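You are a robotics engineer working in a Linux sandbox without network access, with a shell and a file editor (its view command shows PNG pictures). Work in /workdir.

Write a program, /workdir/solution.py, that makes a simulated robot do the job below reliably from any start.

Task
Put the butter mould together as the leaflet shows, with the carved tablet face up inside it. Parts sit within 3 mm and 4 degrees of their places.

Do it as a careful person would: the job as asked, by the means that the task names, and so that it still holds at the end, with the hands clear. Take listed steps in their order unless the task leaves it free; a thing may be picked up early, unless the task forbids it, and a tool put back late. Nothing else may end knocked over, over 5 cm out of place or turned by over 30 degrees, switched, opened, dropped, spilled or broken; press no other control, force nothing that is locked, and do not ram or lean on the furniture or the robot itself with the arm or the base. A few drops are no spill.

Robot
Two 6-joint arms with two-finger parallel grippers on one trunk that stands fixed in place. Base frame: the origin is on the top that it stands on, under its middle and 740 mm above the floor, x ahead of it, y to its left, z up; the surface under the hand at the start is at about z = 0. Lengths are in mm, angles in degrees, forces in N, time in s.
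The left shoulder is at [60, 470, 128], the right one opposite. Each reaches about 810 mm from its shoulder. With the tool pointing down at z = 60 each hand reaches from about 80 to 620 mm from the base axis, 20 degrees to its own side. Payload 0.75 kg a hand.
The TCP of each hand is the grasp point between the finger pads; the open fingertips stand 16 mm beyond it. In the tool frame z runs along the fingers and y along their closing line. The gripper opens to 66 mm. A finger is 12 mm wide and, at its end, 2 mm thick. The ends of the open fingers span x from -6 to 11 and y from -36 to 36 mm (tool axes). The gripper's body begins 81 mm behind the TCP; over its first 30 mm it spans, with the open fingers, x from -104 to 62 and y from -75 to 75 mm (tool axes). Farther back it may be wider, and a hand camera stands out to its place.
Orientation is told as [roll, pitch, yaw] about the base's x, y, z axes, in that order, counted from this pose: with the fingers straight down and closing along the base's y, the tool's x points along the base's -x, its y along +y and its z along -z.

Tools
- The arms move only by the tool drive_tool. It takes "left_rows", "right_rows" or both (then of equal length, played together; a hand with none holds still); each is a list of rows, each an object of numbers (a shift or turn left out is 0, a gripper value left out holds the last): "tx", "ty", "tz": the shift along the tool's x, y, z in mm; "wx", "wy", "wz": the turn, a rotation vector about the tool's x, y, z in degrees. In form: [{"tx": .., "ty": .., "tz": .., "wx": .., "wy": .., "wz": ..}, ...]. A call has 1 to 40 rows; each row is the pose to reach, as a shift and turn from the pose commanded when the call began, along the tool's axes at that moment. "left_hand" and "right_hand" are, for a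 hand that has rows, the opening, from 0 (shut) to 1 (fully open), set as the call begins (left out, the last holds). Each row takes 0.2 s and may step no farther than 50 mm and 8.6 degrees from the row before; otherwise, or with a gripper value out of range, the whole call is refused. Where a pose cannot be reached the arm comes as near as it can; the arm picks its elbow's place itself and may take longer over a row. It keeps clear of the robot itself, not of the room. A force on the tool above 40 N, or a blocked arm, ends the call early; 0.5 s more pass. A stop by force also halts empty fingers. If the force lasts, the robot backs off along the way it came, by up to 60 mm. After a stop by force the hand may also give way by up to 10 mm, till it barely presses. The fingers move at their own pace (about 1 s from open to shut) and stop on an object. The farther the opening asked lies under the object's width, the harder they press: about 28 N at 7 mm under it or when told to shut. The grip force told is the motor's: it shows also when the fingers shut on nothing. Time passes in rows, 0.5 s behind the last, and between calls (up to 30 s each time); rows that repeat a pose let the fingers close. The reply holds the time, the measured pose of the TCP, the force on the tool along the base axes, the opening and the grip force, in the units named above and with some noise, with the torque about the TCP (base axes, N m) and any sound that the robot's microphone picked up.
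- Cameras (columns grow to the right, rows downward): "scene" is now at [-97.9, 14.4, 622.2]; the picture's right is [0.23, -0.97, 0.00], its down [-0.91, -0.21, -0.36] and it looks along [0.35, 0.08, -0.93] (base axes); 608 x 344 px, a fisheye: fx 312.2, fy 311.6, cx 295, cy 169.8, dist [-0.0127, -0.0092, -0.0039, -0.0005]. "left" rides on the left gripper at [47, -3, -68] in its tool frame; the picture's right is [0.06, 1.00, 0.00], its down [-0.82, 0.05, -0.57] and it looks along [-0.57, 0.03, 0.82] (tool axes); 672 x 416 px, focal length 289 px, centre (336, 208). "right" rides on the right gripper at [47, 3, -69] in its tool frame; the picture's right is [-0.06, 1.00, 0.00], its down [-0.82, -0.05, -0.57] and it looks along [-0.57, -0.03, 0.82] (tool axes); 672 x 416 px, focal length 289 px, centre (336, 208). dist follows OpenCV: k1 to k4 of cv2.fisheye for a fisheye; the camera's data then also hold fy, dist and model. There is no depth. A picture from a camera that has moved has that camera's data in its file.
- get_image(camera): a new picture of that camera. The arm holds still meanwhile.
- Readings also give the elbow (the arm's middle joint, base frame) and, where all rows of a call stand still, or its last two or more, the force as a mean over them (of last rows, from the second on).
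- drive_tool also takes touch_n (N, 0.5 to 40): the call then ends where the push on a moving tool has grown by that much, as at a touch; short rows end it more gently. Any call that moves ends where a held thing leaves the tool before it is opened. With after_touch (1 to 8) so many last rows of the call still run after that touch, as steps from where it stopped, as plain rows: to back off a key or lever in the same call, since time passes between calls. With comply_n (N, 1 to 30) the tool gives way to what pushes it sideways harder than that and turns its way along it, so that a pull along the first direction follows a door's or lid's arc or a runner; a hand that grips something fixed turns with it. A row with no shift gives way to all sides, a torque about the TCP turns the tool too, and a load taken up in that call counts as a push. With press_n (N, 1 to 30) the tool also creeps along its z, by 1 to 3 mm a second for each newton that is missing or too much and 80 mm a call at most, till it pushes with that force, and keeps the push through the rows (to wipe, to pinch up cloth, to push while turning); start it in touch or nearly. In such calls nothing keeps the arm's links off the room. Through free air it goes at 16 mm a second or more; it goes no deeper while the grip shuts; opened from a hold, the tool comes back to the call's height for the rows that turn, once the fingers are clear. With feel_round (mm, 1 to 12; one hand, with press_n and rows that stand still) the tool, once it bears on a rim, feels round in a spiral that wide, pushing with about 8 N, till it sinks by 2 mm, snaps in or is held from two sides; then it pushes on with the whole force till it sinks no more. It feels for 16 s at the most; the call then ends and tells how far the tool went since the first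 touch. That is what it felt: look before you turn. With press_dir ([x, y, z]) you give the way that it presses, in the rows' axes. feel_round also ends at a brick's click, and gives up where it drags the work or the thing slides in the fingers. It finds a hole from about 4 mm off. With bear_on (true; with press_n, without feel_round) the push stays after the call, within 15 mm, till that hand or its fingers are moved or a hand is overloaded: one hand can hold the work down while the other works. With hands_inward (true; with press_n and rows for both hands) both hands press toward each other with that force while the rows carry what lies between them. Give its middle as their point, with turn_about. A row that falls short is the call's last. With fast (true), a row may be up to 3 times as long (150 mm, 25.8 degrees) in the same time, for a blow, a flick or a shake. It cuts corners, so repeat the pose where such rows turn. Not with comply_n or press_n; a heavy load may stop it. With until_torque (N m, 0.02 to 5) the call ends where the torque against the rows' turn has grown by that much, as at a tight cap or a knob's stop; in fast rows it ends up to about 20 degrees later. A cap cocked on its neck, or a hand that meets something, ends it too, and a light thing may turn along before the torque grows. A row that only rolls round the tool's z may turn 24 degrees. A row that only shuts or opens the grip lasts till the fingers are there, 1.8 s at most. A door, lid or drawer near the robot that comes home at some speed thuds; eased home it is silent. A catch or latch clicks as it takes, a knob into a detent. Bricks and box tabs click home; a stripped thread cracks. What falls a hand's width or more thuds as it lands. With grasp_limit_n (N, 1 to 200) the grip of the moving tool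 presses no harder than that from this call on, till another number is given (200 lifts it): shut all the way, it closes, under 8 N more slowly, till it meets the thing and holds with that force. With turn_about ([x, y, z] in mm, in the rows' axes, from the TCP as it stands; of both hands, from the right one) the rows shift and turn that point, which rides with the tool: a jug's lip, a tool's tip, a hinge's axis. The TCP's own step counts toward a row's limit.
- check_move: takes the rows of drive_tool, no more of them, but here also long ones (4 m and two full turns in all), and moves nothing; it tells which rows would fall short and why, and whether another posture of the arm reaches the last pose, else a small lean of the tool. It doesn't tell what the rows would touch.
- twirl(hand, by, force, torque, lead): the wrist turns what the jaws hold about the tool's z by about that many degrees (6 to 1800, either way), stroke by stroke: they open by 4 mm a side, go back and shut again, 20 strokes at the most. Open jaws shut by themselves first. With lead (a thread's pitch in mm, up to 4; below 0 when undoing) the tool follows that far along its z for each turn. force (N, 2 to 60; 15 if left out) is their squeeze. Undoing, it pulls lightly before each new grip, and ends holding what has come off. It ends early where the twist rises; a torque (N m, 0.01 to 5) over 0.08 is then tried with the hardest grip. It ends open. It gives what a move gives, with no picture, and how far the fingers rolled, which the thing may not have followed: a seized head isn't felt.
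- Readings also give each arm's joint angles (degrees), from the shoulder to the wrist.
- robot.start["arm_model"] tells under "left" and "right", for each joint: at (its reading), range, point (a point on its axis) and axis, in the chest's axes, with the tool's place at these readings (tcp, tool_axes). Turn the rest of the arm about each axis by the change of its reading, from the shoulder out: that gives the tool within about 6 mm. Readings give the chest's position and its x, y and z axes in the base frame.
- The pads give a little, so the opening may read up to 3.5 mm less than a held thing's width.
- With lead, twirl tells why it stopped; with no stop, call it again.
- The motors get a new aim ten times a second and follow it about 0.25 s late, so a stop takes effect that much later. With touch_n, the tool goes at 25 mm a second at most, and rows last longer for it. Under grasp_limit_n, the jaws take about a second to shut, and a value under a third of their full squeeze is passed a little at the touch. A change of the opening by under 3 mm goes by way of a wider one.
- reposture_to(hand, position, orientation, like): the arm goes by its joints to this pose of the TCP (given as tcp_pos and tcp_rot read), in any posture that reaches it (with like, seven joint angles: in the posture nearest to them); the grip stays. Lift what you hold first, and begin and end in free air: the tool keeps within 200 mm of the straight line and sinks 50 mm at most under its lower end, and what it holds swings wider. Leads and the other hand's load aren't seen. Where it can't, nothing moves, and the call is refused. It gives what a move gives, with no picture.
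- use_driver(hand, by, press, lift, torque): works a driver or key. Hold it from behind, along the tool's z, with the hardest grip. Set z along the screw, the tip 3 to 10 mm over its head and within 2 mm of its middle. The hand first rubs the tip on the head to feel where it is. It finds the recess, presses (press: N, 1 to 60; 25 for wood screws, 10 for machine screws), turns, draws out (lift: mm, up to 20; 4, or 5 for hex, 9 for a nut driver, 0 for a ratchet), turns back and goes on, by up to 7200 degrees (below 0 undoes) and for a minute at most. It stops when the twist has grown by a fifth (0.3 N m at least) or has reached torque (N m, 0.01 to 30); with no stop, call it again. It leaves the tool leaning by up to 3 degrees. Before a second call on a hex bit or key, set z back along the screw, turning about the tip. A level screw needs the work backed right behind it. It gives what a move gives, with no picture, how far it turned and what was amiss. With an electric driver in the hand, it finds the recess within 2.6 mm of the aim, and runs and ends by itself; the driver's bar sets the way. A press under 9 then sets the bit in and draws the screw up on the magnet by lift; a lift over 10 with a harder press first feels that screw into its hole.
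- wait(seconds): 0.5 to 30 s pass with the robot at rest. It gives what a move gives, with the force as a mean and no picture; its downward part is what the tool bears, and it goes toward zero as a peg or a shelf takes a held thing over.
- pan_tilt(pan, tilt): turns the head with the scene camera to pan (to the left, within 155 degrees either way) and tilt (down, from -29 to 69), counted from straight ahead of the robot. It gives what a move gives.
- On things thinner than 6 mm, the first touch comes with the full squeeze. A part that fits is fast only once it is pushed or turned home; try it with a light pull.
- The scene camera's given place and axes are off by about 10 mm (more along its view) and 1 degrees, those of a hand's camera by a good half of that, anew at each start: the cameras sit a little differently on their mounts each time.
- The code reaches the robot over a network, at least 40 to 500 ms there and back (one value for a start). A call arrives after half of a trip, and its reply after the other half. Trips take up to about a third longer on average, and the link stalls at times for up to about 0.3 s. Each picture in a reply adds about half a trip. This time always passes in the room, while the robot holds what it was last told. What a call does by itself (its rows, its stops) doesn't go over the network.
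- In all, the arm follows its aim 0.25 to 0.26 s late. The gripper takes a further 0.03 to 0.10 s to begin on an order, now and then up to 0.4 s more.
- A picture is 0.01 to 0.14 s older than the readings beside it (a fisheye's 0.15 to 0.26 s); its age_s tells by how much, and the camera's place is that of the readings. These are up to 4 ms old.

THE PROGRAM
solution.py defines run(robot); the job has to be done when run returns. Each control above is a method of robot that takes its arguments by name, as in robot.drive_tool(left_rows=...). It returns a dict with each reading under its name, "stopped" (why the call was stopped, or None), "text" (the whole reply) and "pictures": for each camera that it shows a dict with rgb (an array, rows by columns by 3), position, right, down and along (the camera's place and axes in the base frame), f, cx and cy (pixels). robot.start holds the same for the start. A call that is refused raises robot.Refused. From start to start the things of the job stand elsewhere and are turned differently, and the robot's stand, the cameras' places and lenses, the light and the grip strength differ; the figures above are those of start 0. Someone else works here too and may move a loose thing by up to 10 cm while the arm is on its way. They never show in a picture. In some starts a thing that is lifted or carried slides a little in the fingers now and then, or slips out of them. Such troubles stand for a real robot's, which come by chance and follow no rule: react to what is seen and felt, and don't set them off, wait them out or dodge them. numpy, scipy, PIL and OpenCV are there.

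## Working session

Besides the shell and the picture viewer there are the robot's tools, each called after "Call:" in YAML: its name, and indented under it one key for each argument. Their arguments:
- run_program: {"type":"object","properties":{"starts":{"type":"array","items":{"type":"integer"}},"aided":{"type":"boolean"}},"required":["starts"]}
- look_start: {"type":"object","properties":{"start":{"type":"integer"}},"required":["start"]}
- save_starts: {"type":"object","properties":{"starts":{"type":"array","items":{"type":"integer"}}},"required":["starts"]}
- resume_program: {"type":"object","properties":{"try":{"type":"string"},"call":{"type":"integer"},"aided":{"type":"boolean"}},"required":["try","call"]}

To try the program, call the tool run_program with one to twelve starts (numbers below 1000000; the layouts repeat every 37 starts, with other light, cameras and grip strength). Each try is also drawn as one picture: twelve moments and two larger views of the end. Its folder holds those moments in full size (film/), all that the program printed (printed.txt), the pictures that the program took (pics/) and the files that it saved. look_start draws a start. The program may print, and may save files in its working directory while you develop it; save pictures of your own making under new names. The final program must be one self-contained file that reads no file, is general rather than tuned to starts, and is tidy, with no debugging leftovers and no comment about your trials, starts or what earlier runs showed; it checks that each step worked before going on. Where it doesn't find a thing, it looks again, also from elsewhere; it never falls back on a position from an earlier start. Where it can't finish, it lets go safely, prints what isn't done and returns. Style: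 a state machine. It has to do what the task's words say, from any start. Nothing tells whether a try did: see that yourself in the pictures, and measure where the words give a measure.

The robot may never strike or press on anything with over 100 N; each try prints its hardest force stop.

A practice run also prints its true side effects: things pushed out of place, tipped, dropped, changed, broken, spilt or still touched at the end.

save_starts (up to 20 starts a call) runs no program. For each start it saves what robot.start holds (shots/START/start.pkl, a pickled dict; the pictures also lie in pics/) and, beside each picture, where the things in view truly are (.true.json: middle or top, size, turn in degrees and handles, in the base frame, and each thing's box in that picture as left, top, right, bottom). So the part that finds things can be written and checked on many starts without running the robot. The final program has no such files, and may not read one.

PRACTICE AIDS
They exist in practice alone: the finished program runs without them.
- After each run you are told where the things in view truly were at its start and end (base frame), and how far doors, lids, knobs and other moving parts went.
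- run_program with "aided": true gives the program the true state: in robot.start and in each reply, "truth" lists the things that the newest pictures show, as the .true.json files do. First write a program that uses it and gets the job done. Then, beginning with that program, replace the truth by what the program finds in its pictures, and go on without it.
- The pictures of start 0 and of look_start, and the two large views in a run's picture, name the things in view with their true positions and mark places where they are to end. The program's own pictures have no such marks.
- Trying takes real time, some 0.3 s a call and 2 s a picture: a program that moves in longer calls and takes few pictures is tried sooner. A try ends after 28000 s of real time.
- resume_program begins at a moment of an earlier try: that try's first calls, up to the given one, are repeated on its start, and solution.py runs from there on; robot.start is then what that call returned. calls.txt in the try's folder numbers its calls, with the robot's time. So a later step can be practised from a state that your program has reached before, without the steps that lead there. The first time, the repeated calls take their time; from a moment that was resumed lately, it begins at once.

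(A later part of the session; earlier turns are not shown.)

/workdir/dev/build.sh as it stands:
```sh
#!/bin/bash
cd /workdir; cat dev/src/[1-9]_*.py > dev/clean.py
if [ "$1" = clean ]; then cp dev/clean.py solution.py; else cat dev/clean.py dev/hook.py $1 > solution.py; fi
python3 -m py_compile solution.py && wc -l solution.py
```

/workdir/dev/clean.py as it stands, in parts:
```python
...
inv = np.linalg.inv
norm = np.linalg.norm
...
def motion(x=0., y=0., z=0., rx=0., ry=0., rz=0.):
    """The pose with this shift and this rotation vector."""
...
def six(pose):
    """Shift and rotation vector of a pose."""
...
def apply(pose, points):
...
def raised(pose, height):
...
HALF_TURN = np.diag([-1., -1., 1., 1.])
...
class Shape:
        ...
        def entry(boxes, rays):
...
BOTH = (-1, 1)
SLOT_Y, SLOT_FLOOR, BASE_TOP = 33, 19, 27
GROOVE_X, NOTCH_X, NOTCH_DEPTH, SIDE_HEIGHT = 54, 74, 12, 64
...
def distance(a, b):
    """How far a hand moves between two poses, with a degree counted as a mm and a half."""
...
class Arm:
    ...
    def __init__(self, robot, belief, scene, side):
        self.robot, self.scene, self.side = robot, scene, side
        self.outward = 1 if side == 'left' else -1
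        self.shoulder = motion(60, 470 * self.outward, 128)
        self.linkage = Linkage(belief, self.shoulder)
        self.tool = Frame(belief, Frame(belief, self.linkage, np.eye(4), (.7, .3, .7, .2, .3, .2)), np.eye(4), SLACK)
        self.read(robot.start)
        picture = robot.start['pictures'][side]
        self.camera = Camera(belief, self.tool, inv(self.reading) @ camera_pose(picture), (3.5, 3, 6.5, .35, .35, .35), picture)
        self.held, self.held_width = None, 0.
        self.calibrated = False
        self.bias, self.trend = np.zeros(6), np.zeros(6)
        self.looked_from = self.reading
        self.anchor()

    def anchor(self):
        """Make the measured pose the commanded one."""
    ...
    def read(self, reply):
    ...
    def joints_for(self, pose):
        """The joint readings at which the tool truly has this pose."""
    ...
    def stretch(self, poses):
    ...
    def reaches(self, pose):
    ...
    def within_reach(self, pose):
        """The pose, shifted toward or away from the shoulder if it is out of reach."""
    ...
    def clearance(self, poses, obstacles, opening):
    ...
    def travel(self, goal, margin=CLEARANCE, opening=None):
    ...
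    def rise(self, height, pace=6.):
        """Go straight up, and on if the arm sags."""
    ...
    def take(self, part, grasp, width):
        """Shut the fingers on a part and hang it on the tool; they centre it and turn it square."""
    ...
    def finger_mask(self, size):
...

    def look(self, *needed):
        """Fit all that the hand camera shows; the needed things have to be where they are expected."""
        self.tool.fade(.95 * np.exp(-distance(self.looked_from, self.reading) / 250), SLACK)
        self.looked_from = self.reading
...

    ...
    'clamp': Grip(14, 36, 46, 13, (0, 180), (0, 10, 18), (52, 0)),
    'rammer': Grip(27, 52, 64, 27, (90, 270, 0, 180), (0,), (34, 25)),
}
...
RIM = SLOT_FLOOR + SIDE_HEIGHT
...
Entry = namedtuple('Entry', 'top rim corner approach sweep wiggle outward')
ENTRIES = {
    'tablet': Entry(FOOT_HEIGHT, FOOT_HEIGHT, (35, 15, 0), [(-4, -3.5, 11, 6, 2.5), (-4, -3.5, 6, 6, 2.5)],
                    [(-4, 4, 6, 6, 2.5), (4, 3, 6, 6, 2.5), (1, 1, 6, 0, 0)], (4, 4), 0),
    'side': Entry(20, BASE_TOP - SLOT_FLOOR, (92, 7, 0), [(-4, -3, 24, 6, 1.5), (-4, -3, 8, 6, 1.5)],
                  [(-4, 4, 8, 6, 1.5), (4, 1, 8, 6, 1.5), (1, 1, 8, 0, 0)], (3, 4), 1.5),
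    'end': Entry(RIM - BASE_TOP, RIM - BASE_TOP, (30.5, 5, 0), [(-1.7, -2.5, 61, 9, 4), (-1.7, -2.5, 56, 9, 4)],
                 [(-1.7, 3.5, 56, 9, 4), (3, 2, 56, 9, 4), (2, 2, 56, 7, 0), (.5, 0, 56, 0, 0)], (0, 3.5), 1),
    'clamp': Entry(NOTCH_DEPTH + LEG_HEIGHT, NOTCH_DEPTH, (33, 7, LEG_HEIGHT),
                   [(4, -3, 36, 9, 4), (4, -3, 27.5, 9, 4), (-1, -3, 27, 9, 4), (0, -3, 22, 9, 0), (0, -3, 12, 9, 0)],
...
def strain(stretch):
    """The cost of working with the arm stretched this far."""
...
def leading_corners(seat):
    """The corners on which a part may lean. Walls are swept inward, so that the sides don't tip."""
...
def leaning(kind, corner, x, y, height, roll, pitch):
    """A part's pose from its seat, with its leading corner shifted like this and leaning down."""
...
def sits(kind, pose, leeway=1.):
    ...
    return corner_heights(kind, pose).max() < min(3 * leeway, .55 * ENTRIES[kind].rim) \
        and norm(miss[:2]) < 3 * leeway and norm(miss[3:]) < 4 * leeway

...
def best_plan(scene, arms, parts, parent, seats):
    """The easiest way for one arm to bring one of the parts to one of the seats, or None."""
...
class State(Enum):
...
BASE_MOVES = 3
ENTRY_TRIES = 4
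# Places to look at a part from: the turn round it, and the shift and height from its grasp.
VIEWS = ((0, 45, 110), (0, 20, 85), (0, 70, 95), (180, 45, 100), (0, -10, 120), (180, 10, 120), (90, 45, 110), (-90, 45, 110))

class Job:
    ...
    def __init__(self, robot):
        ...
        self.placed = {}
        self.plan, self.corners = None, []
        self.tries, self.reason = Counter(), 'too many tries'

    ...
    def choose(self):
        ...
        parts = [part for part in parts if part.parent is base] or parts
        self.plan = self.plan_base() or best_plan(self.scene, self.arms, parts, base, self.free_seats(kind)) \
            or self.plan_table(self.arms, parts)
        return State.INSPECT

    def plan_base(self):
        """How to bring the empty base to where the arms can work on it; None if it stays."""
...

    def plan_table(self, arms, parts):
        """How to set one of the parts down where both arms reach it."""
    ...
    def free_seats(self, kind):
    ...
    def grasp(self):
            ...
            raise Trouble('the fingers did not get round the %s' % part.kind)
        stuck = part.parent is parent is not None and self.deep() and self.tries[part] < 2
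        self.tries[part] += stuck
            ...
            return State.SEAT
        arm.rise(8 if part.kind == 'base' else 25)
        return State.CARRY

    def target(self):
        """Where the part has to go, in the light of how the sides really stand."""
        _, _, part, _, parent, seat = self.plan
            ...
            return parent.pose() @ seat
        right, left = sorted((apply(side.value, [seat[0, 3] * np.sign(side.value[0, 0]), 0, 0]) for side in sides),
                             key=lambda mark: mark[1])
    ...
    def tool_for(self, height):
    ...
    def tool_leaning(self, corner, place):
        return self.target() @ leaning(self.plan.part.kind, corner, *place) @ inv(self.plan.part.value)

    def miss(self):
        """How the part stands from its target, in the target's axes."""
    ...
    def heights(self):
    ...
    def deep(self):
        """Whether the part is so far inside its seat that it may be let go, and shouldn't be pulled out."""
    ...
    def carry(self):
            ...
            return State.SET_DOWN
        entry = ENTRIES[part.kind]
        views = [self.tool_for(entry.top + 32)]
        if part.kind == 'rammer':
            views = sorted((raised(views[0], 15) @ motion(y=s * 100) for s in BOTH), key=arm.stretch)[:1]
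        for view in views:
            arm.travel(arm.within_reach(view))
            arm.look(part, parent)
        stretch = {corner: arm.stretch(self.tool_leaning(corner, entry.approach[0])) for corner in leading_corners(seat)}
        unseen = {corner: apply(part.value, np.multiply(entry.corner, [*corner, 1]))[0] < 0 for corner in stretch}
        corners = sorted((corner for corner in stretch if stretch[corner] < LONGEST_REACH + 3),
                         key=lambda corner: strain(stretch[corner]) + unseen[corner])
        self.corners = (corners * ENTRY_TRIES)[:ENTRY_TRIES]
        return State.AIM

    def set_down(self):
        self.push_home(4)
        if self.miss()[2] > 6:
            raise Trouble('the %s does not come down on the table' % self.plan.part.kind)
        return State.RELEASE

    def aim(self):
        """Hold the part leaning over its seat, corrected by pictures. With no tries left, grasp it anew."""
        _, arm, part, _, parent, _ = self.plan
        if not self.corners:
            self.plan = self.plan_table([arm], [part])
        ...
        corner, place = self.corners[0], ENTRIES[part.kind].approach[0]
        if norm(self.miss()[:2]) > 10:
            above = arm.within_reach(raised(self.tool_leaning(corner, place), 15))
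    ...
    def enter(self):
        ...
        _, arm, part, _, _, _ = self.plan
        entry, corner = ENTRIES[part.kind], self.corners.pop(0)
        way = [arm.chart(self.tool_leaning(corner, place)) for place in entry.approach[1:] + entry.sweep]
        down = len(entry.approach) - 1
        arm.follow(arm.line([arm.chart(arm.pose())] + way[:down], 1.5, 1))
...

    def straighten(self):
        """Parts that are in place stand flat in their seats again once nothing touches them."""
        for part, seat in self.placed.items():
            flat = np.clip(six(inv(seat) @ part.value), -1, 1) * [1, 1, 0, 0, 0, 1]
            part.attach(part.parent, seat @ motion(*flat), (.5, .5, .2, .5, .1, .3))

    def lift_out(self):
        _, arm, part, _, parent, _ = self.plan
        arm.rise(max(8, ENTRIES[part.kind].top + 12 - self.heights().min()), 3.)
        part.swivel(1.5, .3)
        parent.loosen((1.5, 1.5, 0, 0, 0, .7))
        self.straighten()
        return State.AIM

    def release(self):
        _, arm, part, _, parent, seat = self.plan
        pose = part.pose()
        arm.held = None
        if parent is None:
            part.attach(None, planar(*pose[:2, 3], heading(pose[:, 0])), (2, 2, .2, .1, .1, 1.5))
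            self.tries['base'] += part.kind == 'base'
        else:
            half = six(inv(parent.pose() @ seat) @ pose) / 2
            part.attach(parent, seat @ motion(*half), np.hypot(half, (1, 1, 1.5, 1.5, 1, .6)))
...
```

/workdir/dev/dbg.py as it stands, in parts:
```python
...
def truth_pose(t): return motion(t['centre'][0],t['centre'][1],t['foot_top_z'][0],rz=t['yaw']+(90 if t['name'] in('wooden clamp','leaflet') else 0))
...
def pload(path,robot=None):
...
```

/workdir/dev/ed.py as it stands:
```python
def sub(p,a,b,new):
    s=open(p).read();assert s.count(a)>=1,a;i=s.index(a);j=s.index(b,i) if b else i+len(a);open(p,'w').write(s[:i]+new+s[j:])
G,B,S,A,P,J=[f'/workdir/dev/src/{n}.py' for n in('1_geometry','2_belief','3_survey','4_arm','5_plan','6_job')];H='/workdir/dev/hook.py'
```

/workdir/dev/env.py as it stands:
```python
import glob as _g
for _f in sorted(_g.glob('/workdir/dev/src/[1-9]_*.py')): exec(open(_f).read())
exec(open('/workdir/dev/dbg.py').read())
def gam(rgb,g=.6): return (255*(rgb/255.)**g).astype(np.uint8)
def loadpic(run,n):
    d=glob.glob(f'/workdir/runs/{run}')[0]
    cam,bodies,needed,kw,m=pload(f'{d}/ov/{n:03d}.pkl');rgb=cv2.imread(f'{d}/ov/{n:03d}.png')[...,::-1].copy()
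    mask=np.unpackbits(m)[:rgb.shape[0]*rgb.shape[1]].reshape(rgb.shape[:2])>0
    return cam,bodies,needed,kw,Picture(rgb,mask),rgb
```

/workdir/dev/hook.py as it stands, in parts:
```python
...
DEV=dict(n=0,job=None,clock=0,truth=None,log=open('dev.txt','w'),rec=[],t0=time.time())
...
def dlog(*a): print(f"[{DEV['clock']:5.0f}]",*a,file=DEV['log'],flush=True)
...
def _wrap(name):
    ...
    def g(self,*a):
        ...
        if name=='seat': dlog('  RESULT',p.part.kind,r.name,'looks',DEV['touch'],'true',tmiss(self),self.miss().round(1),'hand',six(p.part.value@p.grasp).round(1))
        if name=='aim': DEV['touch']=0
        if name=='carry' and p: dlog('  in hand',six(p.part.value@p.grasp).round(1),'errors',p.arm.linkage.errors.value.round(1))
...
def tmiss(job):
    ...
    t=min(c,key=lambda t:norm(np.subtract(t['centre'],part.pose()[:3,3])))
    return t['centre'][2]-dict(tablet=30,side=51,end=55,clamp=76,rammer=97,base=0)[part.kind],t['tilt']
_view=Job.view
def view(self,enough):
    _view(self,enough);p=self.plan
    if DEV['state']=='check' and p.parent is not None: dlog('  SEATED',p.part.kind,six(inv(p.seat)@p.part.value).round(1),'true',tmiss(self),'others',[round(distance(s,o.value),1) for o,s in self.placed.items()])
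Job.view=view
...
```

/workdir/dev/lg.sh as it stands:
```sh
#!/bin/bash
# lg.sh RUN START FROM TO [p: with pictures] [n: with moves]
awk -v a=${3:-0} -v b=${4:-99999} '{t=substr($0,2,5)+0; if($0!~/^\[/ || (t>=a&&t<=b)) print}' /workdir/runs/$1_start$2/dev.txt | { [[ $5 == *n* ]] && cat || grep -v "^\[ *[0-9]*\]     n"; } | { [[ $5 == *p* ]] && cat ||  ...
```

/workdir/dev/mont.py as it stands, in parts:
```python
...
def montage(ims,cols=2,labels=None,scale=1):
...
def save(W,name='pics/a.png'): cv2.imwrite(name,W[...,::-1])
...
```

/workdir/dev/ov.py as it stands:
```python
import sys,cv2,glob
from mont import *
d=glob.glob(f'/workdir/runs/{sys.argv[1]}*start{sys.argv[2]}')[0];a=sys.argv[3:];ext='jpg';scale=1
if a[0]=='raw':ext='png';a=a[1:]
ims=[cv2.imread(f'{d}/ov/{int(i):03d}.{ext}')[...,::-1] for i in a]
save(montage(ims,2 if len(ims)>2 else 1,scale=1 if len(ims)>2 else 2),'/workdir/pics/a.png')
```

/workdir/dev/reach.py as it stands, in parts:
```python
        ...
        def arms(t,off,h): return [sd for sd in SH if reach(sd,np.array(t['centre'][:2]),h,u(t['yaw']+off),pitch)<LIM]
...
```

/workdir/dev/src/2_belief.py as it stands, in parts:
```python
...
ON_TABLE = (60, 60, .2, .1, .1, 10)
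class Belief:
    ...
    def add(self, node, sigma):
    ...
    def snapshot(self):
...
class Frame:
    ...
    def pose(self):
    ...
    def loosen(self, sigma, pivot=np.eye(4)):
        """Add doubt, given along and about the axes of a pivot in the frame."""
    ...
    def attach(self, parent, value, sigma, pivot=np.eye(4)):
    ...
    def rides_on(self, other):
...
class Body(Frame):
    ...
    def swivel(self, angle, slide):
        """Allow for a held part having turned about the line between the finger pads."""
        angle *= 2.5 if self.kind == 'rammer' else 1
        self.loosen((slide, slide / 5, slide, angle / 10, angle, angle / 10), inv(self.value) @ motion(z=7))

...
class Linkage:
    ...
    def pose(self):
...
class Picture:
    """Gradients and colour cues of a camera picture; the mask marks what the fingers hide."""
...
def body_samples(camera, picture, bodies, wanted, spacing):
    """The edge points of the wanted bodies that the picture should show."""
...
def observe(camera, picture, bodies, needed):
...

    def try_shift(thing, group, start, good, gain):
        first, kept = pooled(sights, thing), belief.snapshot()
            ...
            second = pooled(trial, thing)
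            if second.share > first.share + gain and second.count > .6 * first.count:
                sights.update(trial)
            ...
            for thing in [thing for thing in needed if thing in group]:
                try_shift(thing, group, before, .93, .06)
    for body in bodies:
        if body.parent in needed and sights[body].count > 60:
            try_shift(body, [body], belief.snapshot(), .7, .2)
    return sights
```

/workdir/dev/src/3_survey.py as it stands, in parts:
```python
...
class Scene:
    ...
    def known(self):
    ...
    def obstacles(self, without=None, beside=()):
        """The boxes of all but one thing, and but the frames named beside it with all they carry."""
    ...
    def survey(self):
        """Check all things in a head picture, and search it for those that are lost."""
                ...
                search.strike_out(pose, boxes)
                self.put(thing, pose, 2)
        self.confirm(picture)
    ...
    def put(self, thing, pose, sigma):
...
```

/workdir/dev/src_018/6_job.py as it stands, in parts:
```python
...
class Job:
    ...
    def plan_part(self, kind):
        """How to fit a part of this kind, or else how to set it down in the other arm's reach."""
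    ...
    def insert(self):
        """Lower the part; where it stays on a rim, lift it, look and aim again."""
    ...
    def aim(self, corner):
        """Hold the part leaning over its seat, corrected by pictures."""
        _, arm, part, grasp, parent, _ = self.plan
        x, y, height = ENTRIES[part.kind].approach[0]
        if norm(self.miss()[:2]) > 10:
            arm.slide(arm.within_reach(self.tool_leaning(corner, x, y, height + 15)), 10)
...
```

```bash
cd /workdir; python3 dev/ov.py 019 14 89 90 91 92 95 96
```

```text
(no output)
```

View /workdir/pics/a.png

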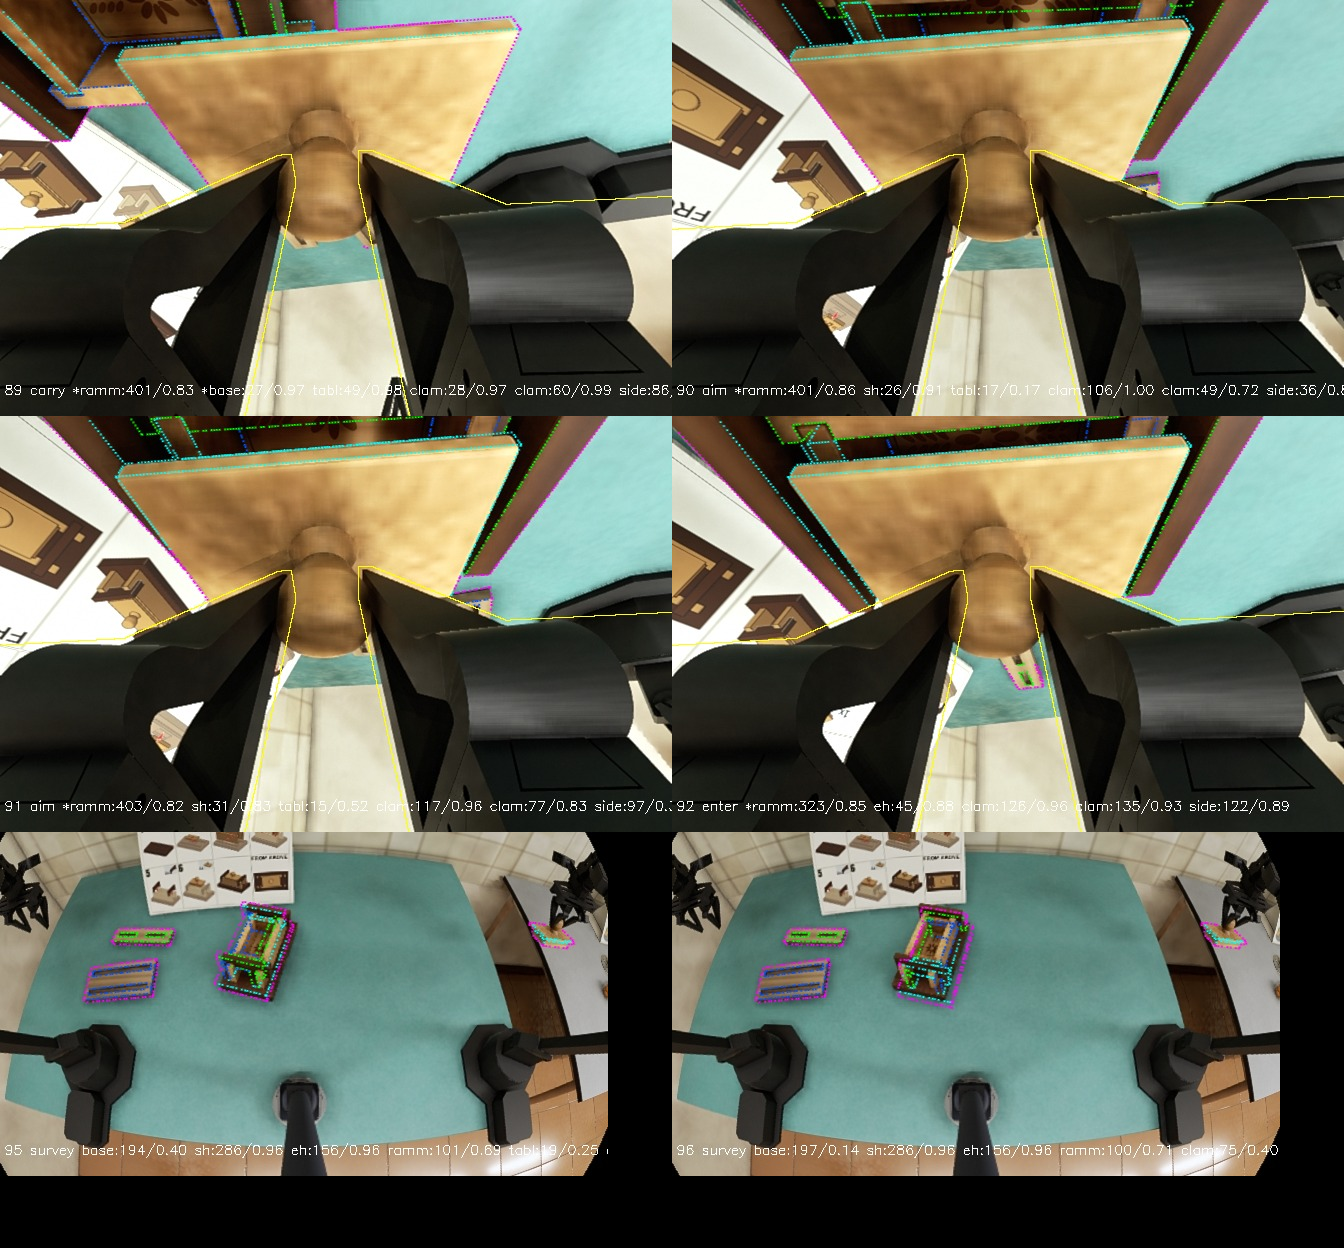

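```bash
cd /workdir; dev/lg.sh 019 15 362 421 p | grep -v "^\[ *[0-9]*\] [A-Z]* call"; dev/lg.sh 019 16 365 403 p| grep -v "^\[ *[0-9]*\] [A-Z]* call"; grep -h "  plan" runs/019_start1*/dev.txt | awk '{for(i=1;i<=NF;i++) if($i=="cost") printf "%s:%s ", $(i-1), $(i+1)}' | tr ' ' '\n' | sort | uniq | tr '\n' ' '
```

```text
[ 368] pic 44 call 154 (1.9s) *end:86/0.91 *base:100/0.80 tabl:61/1.00 side:312/0.93 side:86/0.88 [-0.1 0.1 0.3 0.1 0.5 -0.3] [0.2 0.1 0.5 0. 0.1 0.1]
[ 368] touch [ 0.5 -1.2 26.5 -0.3 1.7 -1.1] [27.4 27.3 25.6 25.6] true (27.0, 2)
[ 376] pic 45 call 157 (0.9s) *end:98/0.85 *base:100/0.88 tabl:125/1.00 side:312/0.92 side:68/0.96 [-0. -0. 0. -0. 0.1 0. ] [-0.1 -0. -0. -0. 0. -0.1]
[ 376] touch [ 0.4 -0.7 25.2 -0.1 0.5 -0.1] [25.4 25.4 24.9 24.9] true (26.0, 1)
[ 390] pic 46 call 162 (1.8s) *end:101/0.83 *base:110/0.82 tabl:131/0.91 side:301/0.95 side:64/0.86 [ 0.4 -0. 0.2 -0.1 -0.3 0. ] [-0.1 0.2 0. 0. 0. -0. ]
[ 390] touch [ 0.6 -0.5 22.3 0.1 -0.2 -0.4] [22.2 22.2 22.4 22.4] true (23.0, 0)
[ 400] pic 47 call 165 (1.7s) *end:105/0.85 *base:88/0.83 tabl:60/1.00 side:298/0.91 side:69/0.95 [ 0.3 -0.1 -0.1 -0.1 -0.5 0.2] [ 0.1 -3.9 0.2 -0. 0. 1.4]
[ 400] touch [ 0.3 -0.8 20.6 -0.1 1.6 -0.8] [21.5 21.5 19.7 19.7] true (21.0, 2)
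[ 400] RESULT end RELEASE looks 4 true (21.0, 2) [ 0.3 -0.8 20.6 -0.1 1.6 -0.8] hand [ 1. 0. 0.8 -0.2 0.8 -0.2]
[ 410] pic 48 call 170 (3.5s) *base:310/0.95 ramm:28/0.78 tabl:29/0.94 clam:120/0.88 clam:77/0.78 side:251/0.96 side:121/0.96 *end:70/0.88 [-3.2 -1.5 13. -2.3 3.2 0.7] [-0.4 -2.1 -0.4 0.1 -0.1 0.3]
[ 416] pic 49 call 172 (3.1s) *base:272/0.87 ramm:22/0.71 tabl:53/0.99 clam:120/0.93 clam:87/0.83 side:301/0.99 side:175/0.88 *end:81/0.92 [ 1.1 -0.2 -1.9 -0. 0.2 -0.1] [ 0.2 1.9 -0.1 -0. -0. -0.2]
[ 421] pic 50 call 174 (0.9s) *base:238/0.94 ramm:42/0.77 tabl:28/0.96 clam:109/0.85 clam:81/0.79 side:244/0.96 side:135/0.92 *end:66/0.90 [-0.2 0.1 -0.5 0. -0.1 0.1] [-0.1 -0.1 -0.3 0. -0. 0. ]
[ 421] SEATED end [-1.6 -2.7 21.7 -2.3 4.1 1.1] true (22.0, 3) others [np.float64(0.4), np.float64(14.3), np.float64(14.3)]
[ 368] pic 51 call 173 (1.7s) *end:50/0.91 *base:70/0.74 tabl:61/0.94 side:337/0.87 side:40/0.74 end:28/1.00 [-3.8 0. 0.6 0.1 5.7 0.1] [-0.3 -0.2 0.2 0. 0. -0.2]
[ 368] touch [-2.4 0.8 13.7 0.1 6.4 0.3] [17.1 17.1 10.4 10.4] true (14.0, 7)
[ 377] pic 52 call 178 (1.5s) *end:66/0.94 *base:185/0.86 tabl:65/0.94 side:326/0.93 side:37/0.85 [ 0.1 -0. 0.2 -0. 0.1 0.1] [-0. 0.3 0.2 -0.1 0. -0. ]
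[ 377] touch [-2.4 0.4 6.9 -0. 0.5 0.2] [7.2 7.2 6.7 6.7] true (8.0, 2)
[ 384] pic 53 call 181 (1.7s) *end:56/0.86 *base:179/0.94 tabl:55/0.93 side:324/0.91 side:59/0.81 [-0.8 -0. -0.3 -0. 1.3 0.2] [ 0.2 -0. 0.2 -0. 0. -0. ]
[ 384] touch [-2.2 -0.6 -1. -0.7 1.5 -0.1] [-0.2 -0.3 -1.8 -1.9] true (0.0, 1)
[ 384] RESULT end RELEASE looks 3 true (0.0, 1) [-2.2 -0.6 -1. -0.7 1.5 -0.1] hand [ 1.2 0.1 0.7 -0.2 -6.3 -0.5]
[ 394] pic 54 call 186 (2.5s) *base:218/0.73 ramm:136/0.85 tabl:44/0.85 clam:88/0.87 clam:81/0.84 side:328/0.91 side:193/0.94 end:60/0.71 *end:47/1.00 [ 1.1 -0.5 -0.9 -0. -0.2 -0.1] [ 0.5 0.7 -0.3 0.2 -0.1 0.4]
[ 398] pic 55 call 188 (3.2s) *base:65/0.87 ramm:85/0.88 tabl:89/0.85 clam:68/0.84 clam:87/0.84 side:347/0.92 side:263/0.93 end:97/0.95 *end:73/0.98 [-2.2 -1.3 -0.7 -1.7 -0.2 -0.6] [-0.6 -0.9 0.4 -0. 0.1 -0.2]
[ 403] pic 56 call 190 (1.1s) *base:291/0.86 ramm:102/0.84 tabl:21/0.88 clam:88/0.83 clam:82/0.67 side:315/0.97 side:136/0.98 end:24/0.91 *end:49/0.93 [ 1.1 -0.2 1. -0.2 -0.4 0.1] [-0. 0.1 -0.2 -0. 0. 0. ]
[ 403] SEATED end [-1.3 -2.3 -0.9 -2.3 0.1 -0.8] true (0.0, 0) others [np.float64(1.0), np.float64(7.5), np.float64(8.4), np.float64(1.8)]
base:0.1 base:0.2 base:0.3 base:0.4 base:0.6 clamp:0.6 clamp:0.8 clamp:0.9 clamp:1.0 clamp:1.1 clamp:1.2 clamp:1.3 clamp:1.4 clamp:2.6 clamp:2.7 clamp:4.8 end:0.1 end:0.2 end:0.3 end:0.4 end:0.5 end:0.9 end:1.0 end:1.2 end:1.4 end:4.9 end:5.0 rammer:0.2 rammer:0.5 rammer:0.6 rammer:0.9 rammer:1.8 rammer:1.9 rammer:3.3 side:1.2 side:1.3 side:1.4 side:1.5 side:1.6 side:1.7 side:1.9 side:2.0 side:2.1 side:2.9 side:3.0 side:3.1 side:3.3 tablet:0.3 tablet:0.4 tablet:0.5 tablet:0.6 tablet:2.0 tablet:2.3 
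```

```bash
cd /workdir; python3 - <<'EOF'
import sys;sys.path.insert(0,'dev')
import cv2,numpy as np
from mont import *
g=lambda im:(255*(im/255.)**.7).astype(np.uint8)
ims=[g(cv2.imread(f'runs/019_start{s}/ov/{n:03d}.{e}')[...,::-1]) for s,n,e in((15,46,'jpg'),(15,49,'jpg'),(15,49,'png'),(15,50,'png'),(16,55,'jpg'),(16,56,'png'))]
save(montage(ims,2,scale=1),'pics/a.png')
EOF
```

```text
(no output)
```

View /workdir/pics/a.png

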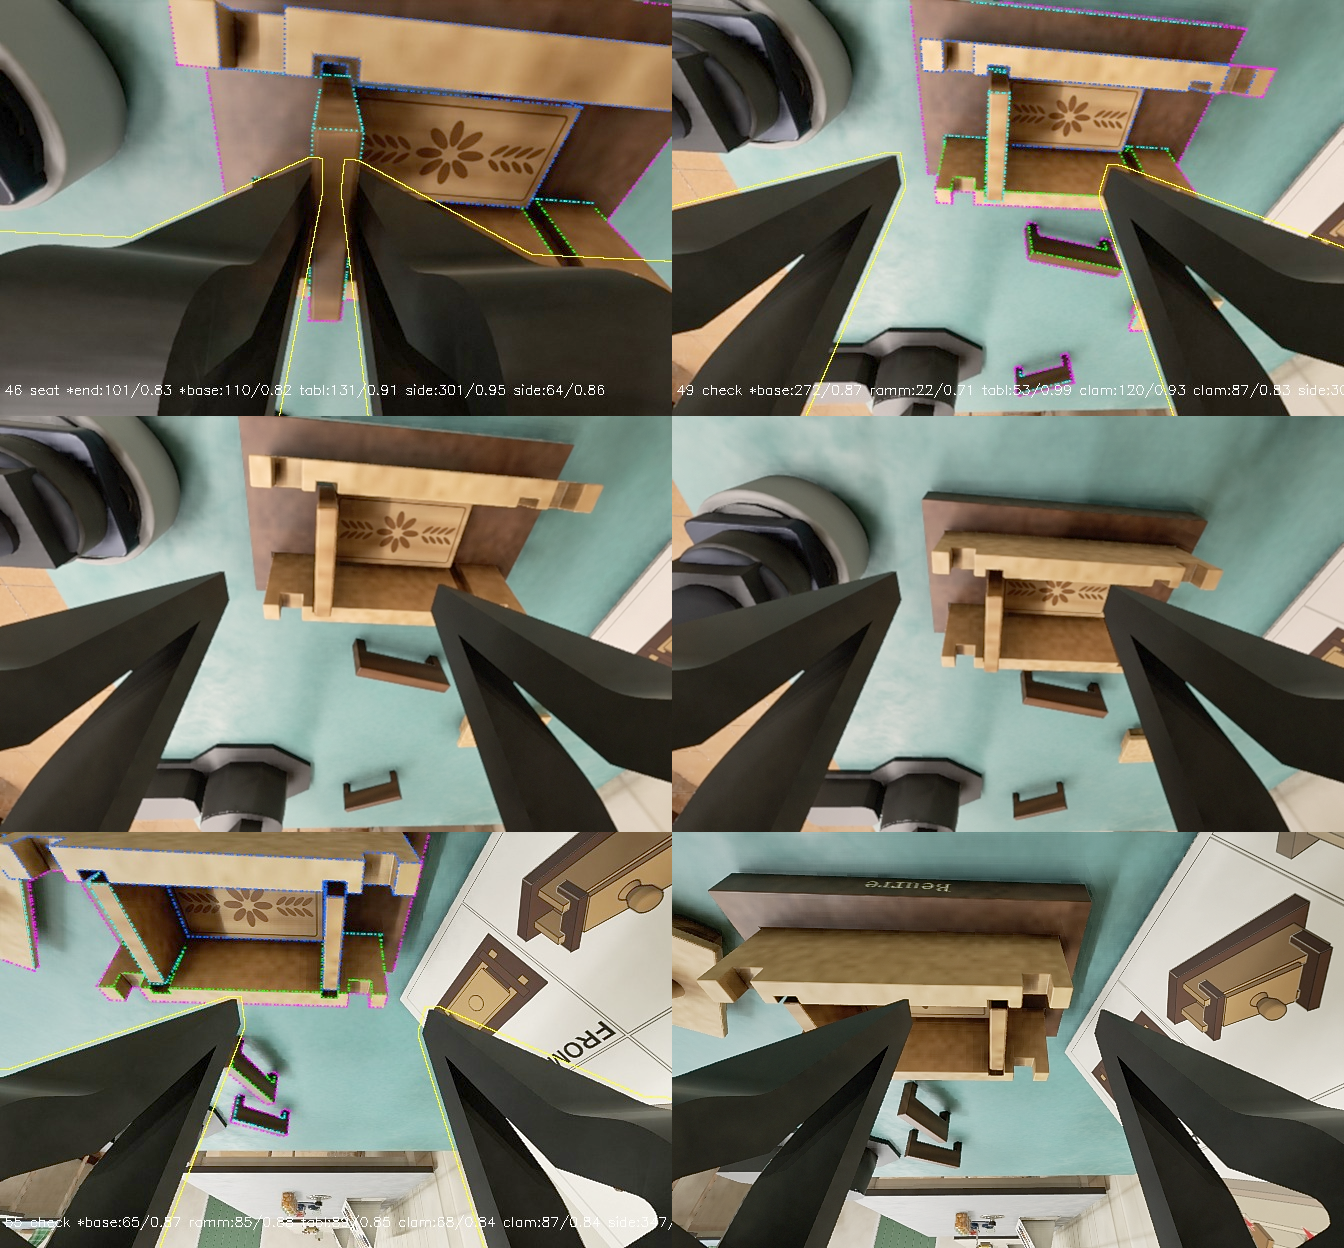

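```bash
cd /workdir; cp -r dev/src dev/src_019; cat > /tmp/e.py <<'EOF'
exec(open('/workdir/dev/ed.py').read())
sub(P,"    'end': Entry(","    'clamp': Entry(",'''    'end': Entry(RIM - BASE_TOP, RIM - BASE_TOP, (30.5, 5, 0), [(-1.3, -3, 61, 10, 6), (-1.3, -3, 56, 10, 6)],
                 [(1.4, -3, 56, 10, 6), (1.4, -3, 56, 10, 0), (1, 3.5, 56, 10, 0), (0, 0, 56, 0, 0)], (0, 3.5), 1),
''')
sub(P,"(0,), (34, 25)),",None,"(0,), (40, -5)),")
sub(P,"        and norm(miss[:2]) < 3 * leeway and norm(miss[3:]) < 4 * leeway",None,"        and norm(miss[:2]) < 3 * leeway and norm(miss[3:]) < (3 if kind == 'side' else 4) * leeway")
sub(B,"        angle *= 2.5 if self.kind == 'rammer' else 1\n",None,"        angle *= {'rammer': 2.5, 'clamp': 1.7}.get(self.kind, 1)\n")
sub(B,"    def try_shift(thing, group, start, good, gain):",None,"    def try_shift(thing, group, start, good, gain, least):")
sub(B,"if second.share > first.share + gain and",None,"if second.share > max(first.share + gain, least) and")
sub(B,"                try_shift(thing, group, before, .93, .06)",None,"                try_shift(thing, group, before, *(.93, .06, .5) if in_hand else (.8, .1, .78))")
sub(B,"belief.snapshot(), .7, .2)",None,"belief.snapshot(), .7, .2, .8)")
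sub(S,"self.put(thing, pose, 2)",None,"self.put(thing, pose, 8 if len(boxes) > 1 and thing is self.base else 2)")
sub(A,"    def look(self, *needed):",None,'''    def would_see(self, pose, thing):
        """How many edge points of a thing and of what it carries the camera would show from a pose."""
        joints, self.linkage.joints = self.linkage.joints, self.joints_for(pose)
        blank = Picture(self.picture.rgb, self.finger_mask(self.picture.mask.shape))
        group = [body for body in self.scene.known() if body.rides_on(thing)]
        count = len(body_samples(self.camera, blank, self.scene.known(), group, 3.5).owner)
        self.linkage.joints = joints
        return count

    def look(self, *needed):''')
sub(A,"        self.looked_from = self.reading\n        self.anchor()",None,"        self.looked_from, self.picture = self.reading, Picture(picture['rgb'])\n        self.anchor()")
sub(J,"        self.plan, self.corners = None, []\n",None,"        self.plan, self.corner, self.entries = None, None, 0\n        self.handed_over, self.pushed = set(), Counter()\n")
sub(J,"ENTRY_TRIES = 4\n",None,"ENTRY_TRIES = 4\nAWKWARD = 6\n")
sub(J,"        self.plan = self.plan_base() or best_plan(","        return State.INSPECT",'''        self.plan = self.plan_base() or self.plan_part(parts)
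''')
sub(J,"    def plan_table(self",None,'''    def plan_part(self, parts):
        """How to fit one of the parts, or first to set it down where that is easier."""
        plan = best_plan(self.scene, self.arms, parts, self.scene.base, self.free_seats(parts[0].kind))
        if plan is None:
            return self.plan_table(self.arms, parts)
        if plan.cost > AWKWARD and plan.part not in self.handed_over and plan.part.parent is not self.scene.base:
            with suppress(Trouble):
                return self.plan_table(self.arms, [plan.part])
        return plan

    def plan_table(self''')
sub(J,"        stuck = part.parent is parent","        arm.rise(8 if",'''        stuck = part.parent is parent is not None and self.deep() and self.pushed[part] < 2
        arm.take(part, grasp, grip.width)
        self.entries = 0
        if stuck:
            self.pushed[part] += 1
            return State.SEAT
''')
sub(J,"    def target(self):",None,"    def target(self, level=0):")
sub(J,'''in the light of how the sides really stand."""''',None,'''in the light of how the sides stand at a level over their feet."""''')
sub(J,"np.sign(side.value[0, 0]), 0, 0])",None,"np.sign(side.value[0, 0]), 0, level])")
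sub(J,"        return self.target() @ leaning(",None,"        return self.target(SIDE_HEIGHT) @ leaning(")
sub(J,"        entry = ENTRIES[part.kind]\n        views = [","    def set_down",'''        entry = ENTRIES[part.kind]
        for view in self.views_past(arm, parent) if part.kind == 'rammer' else [self.tool_for(entry.top + 32)]:
            arm.travel(arm.within_reach(view))
            arm.look(part, parent)

        def awkwardness(corner):
            unseen = apply(part.value, np.multiply(entry.corner, [*corner, 1]))[0] < 0
            return unseen + strain(arm.stretch(self.tool_leaning(corner, entry.approach[0])))

        corners = sorted(leading_corners(seat), key=awkwardness)
        corners = [corner for corner in corners if awkwardness(corner) < awkwardness(corners[0]) + 10]
        self.corner = corners[self.entries % len(corners)]
        return State.AIM

    def views_past(self, arm, base):
        """Poses to the left and right of the mould from which it shows best past the held part."""
        views = []
        for sign in BOTH:
            poses = [raised(self.tool_for(0) @ motion(x, sign * y), 60) for x in (-15, 15, 45) for y in (70, 100, 130)]
            poses = [pose for pose in poses if arm.reaches(pose) and arm.clearance([pose], self.scene.obstacles(arm.held), arm.opening)[0] > 15]
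            views += sorted(poses, key=lambda pose: arm.would_see(pose, base))[-1:]
        return sorted(views, key=lambda pose: distance(arm.pose(), pose))

''')
sub(J,'''corrected by pictures. With no tries left, grasp it anew."""''',"        if norm(self.miss()[:2]) > 10:",'''corrected by pictures."""
        _, arm, part, _, parent, _ = self.plan
        corner, place = self.corner, ENTRIES[part.kind].approach[0]
''')
sub(J,"        entry, corner = ENTRIES[part.kind], self.corners.pop(0)\n",None,"        entry, corner = ENTRIES[part.kind], self.corner\n        self.entries += 1\n")
sub(J,"    def straighten(self):","    def release(self)",'''    def straighten(self):
        """Parts that are in place rest on their seats once nothing touches them, but a side may stay leaning."""
        for part, seat in self.placed.items():
            side = part.kind == 'side'
            limits = np.array([1, 1, 0, 8 * side, 0, 1])
            rest = np.clip(six(inv(seat) @ part.value), -limits, limits)
            part.attach(part.parent, seat @ motion(*rest), (.5, .5, .2, .5 + side, .1, .3))

    def lift_out(self):
        """Take the part off the rim for another try; after several, set it down to grasp it anew."""
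        _, arm, part, _, parent, _ = self.plan
        arm.rise(max(8, ENTRIES[part.kind].top + 12 - self.heights().min()), 3.)
        parent.loosen((1.5, 1.5, 0, 0, 0, .7))
        self.straighten()
        if self.entries >= ENTRY_TRIES:
            self.plan = self.plan_table([arm], [part])
        return State.CARRY

''')
sub(J,"            self.tries['base'] += part.kind == 'base'\n",None,"            self.tries['base'] += part.kind == 'base'\n            self.handed_over.add(part)\n")
# hook
sub(H,"    return t['centre'][2]-dict(","\n","""    T=truth_pose(b[0]);T=T if T[:3,0]@job.scene.base.pose()[:3,0]>0 else T@HALF_TURN
    h=dict(tablet=9,side=32,end=28,clamp=23,rammer=32,base=0)[part.kind];F=T@job.plan.seat
    tr=apply(inv(F),t['centre'])-[0,0,h];be=apply(inv(job.scene.base.pose()@job.plan.seat)@part.pose(),[0,0,h])-[0,0,h]
    return f"{tr.round(1)} tilt {t['tilt']} err {(be-tr).round(1)}\"""")
sub(H,"        if name=='aim': DEV['touch']=0",None,"        if name=='aim': DEV['touch']=0;dlog('  AIMED',p.part.kind,self.corner,tmiss(self))")
sub(H,"[round(distance(s,o.value),1) for o,s in self.placed.items()]",None,"np.round([distance(s,o.value) for o,s in self.placed.items()],1)")
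EOF
python3 /tmp/e.py; dev/build.sh; ls runs/019_start14/st | tail -22 | head -12
cat > /tmp/t4.py <<'EOF'
exec(open('/workdir/dev/env.py').read())
class Fake:
    def get_image(s,camera):return {'pictures':{'scene':{'rgb':s.rgb}}}
r=Fake();r.rgb=cv2.imread('/workdir/runs/019_start14/ov/095.png')[...,::-1].copy()
job=pload(glob.glob('/workdir/runs/019_start14/st/313_survey.pkl')[0],r)
job.arms[1].held.attach(None,np.eye(4),ON_TABLE);job.scene.lost.add(job.arms[1].held)
job.scene.survey();print([getattr(t,'kind',0) for t in job.scene.lost],six(job.scene.base.pose()))
EOF
python3 /tmp/t4.py
```

```text
1836 solution.py
41_inspect.pkl
420_survey.pkl
429_survey.pkl
438_give_up.pkl
43_grasp.pkl
449_finish.pkl
4_prepare.pkl
50_carry.pkl
52_aim.pkl
60_enter.pkl
65_seat.pkl
68_release.pkl
['rammer'] [343.75  86.51  -0.01   0.01  -0.02 164.83]
```

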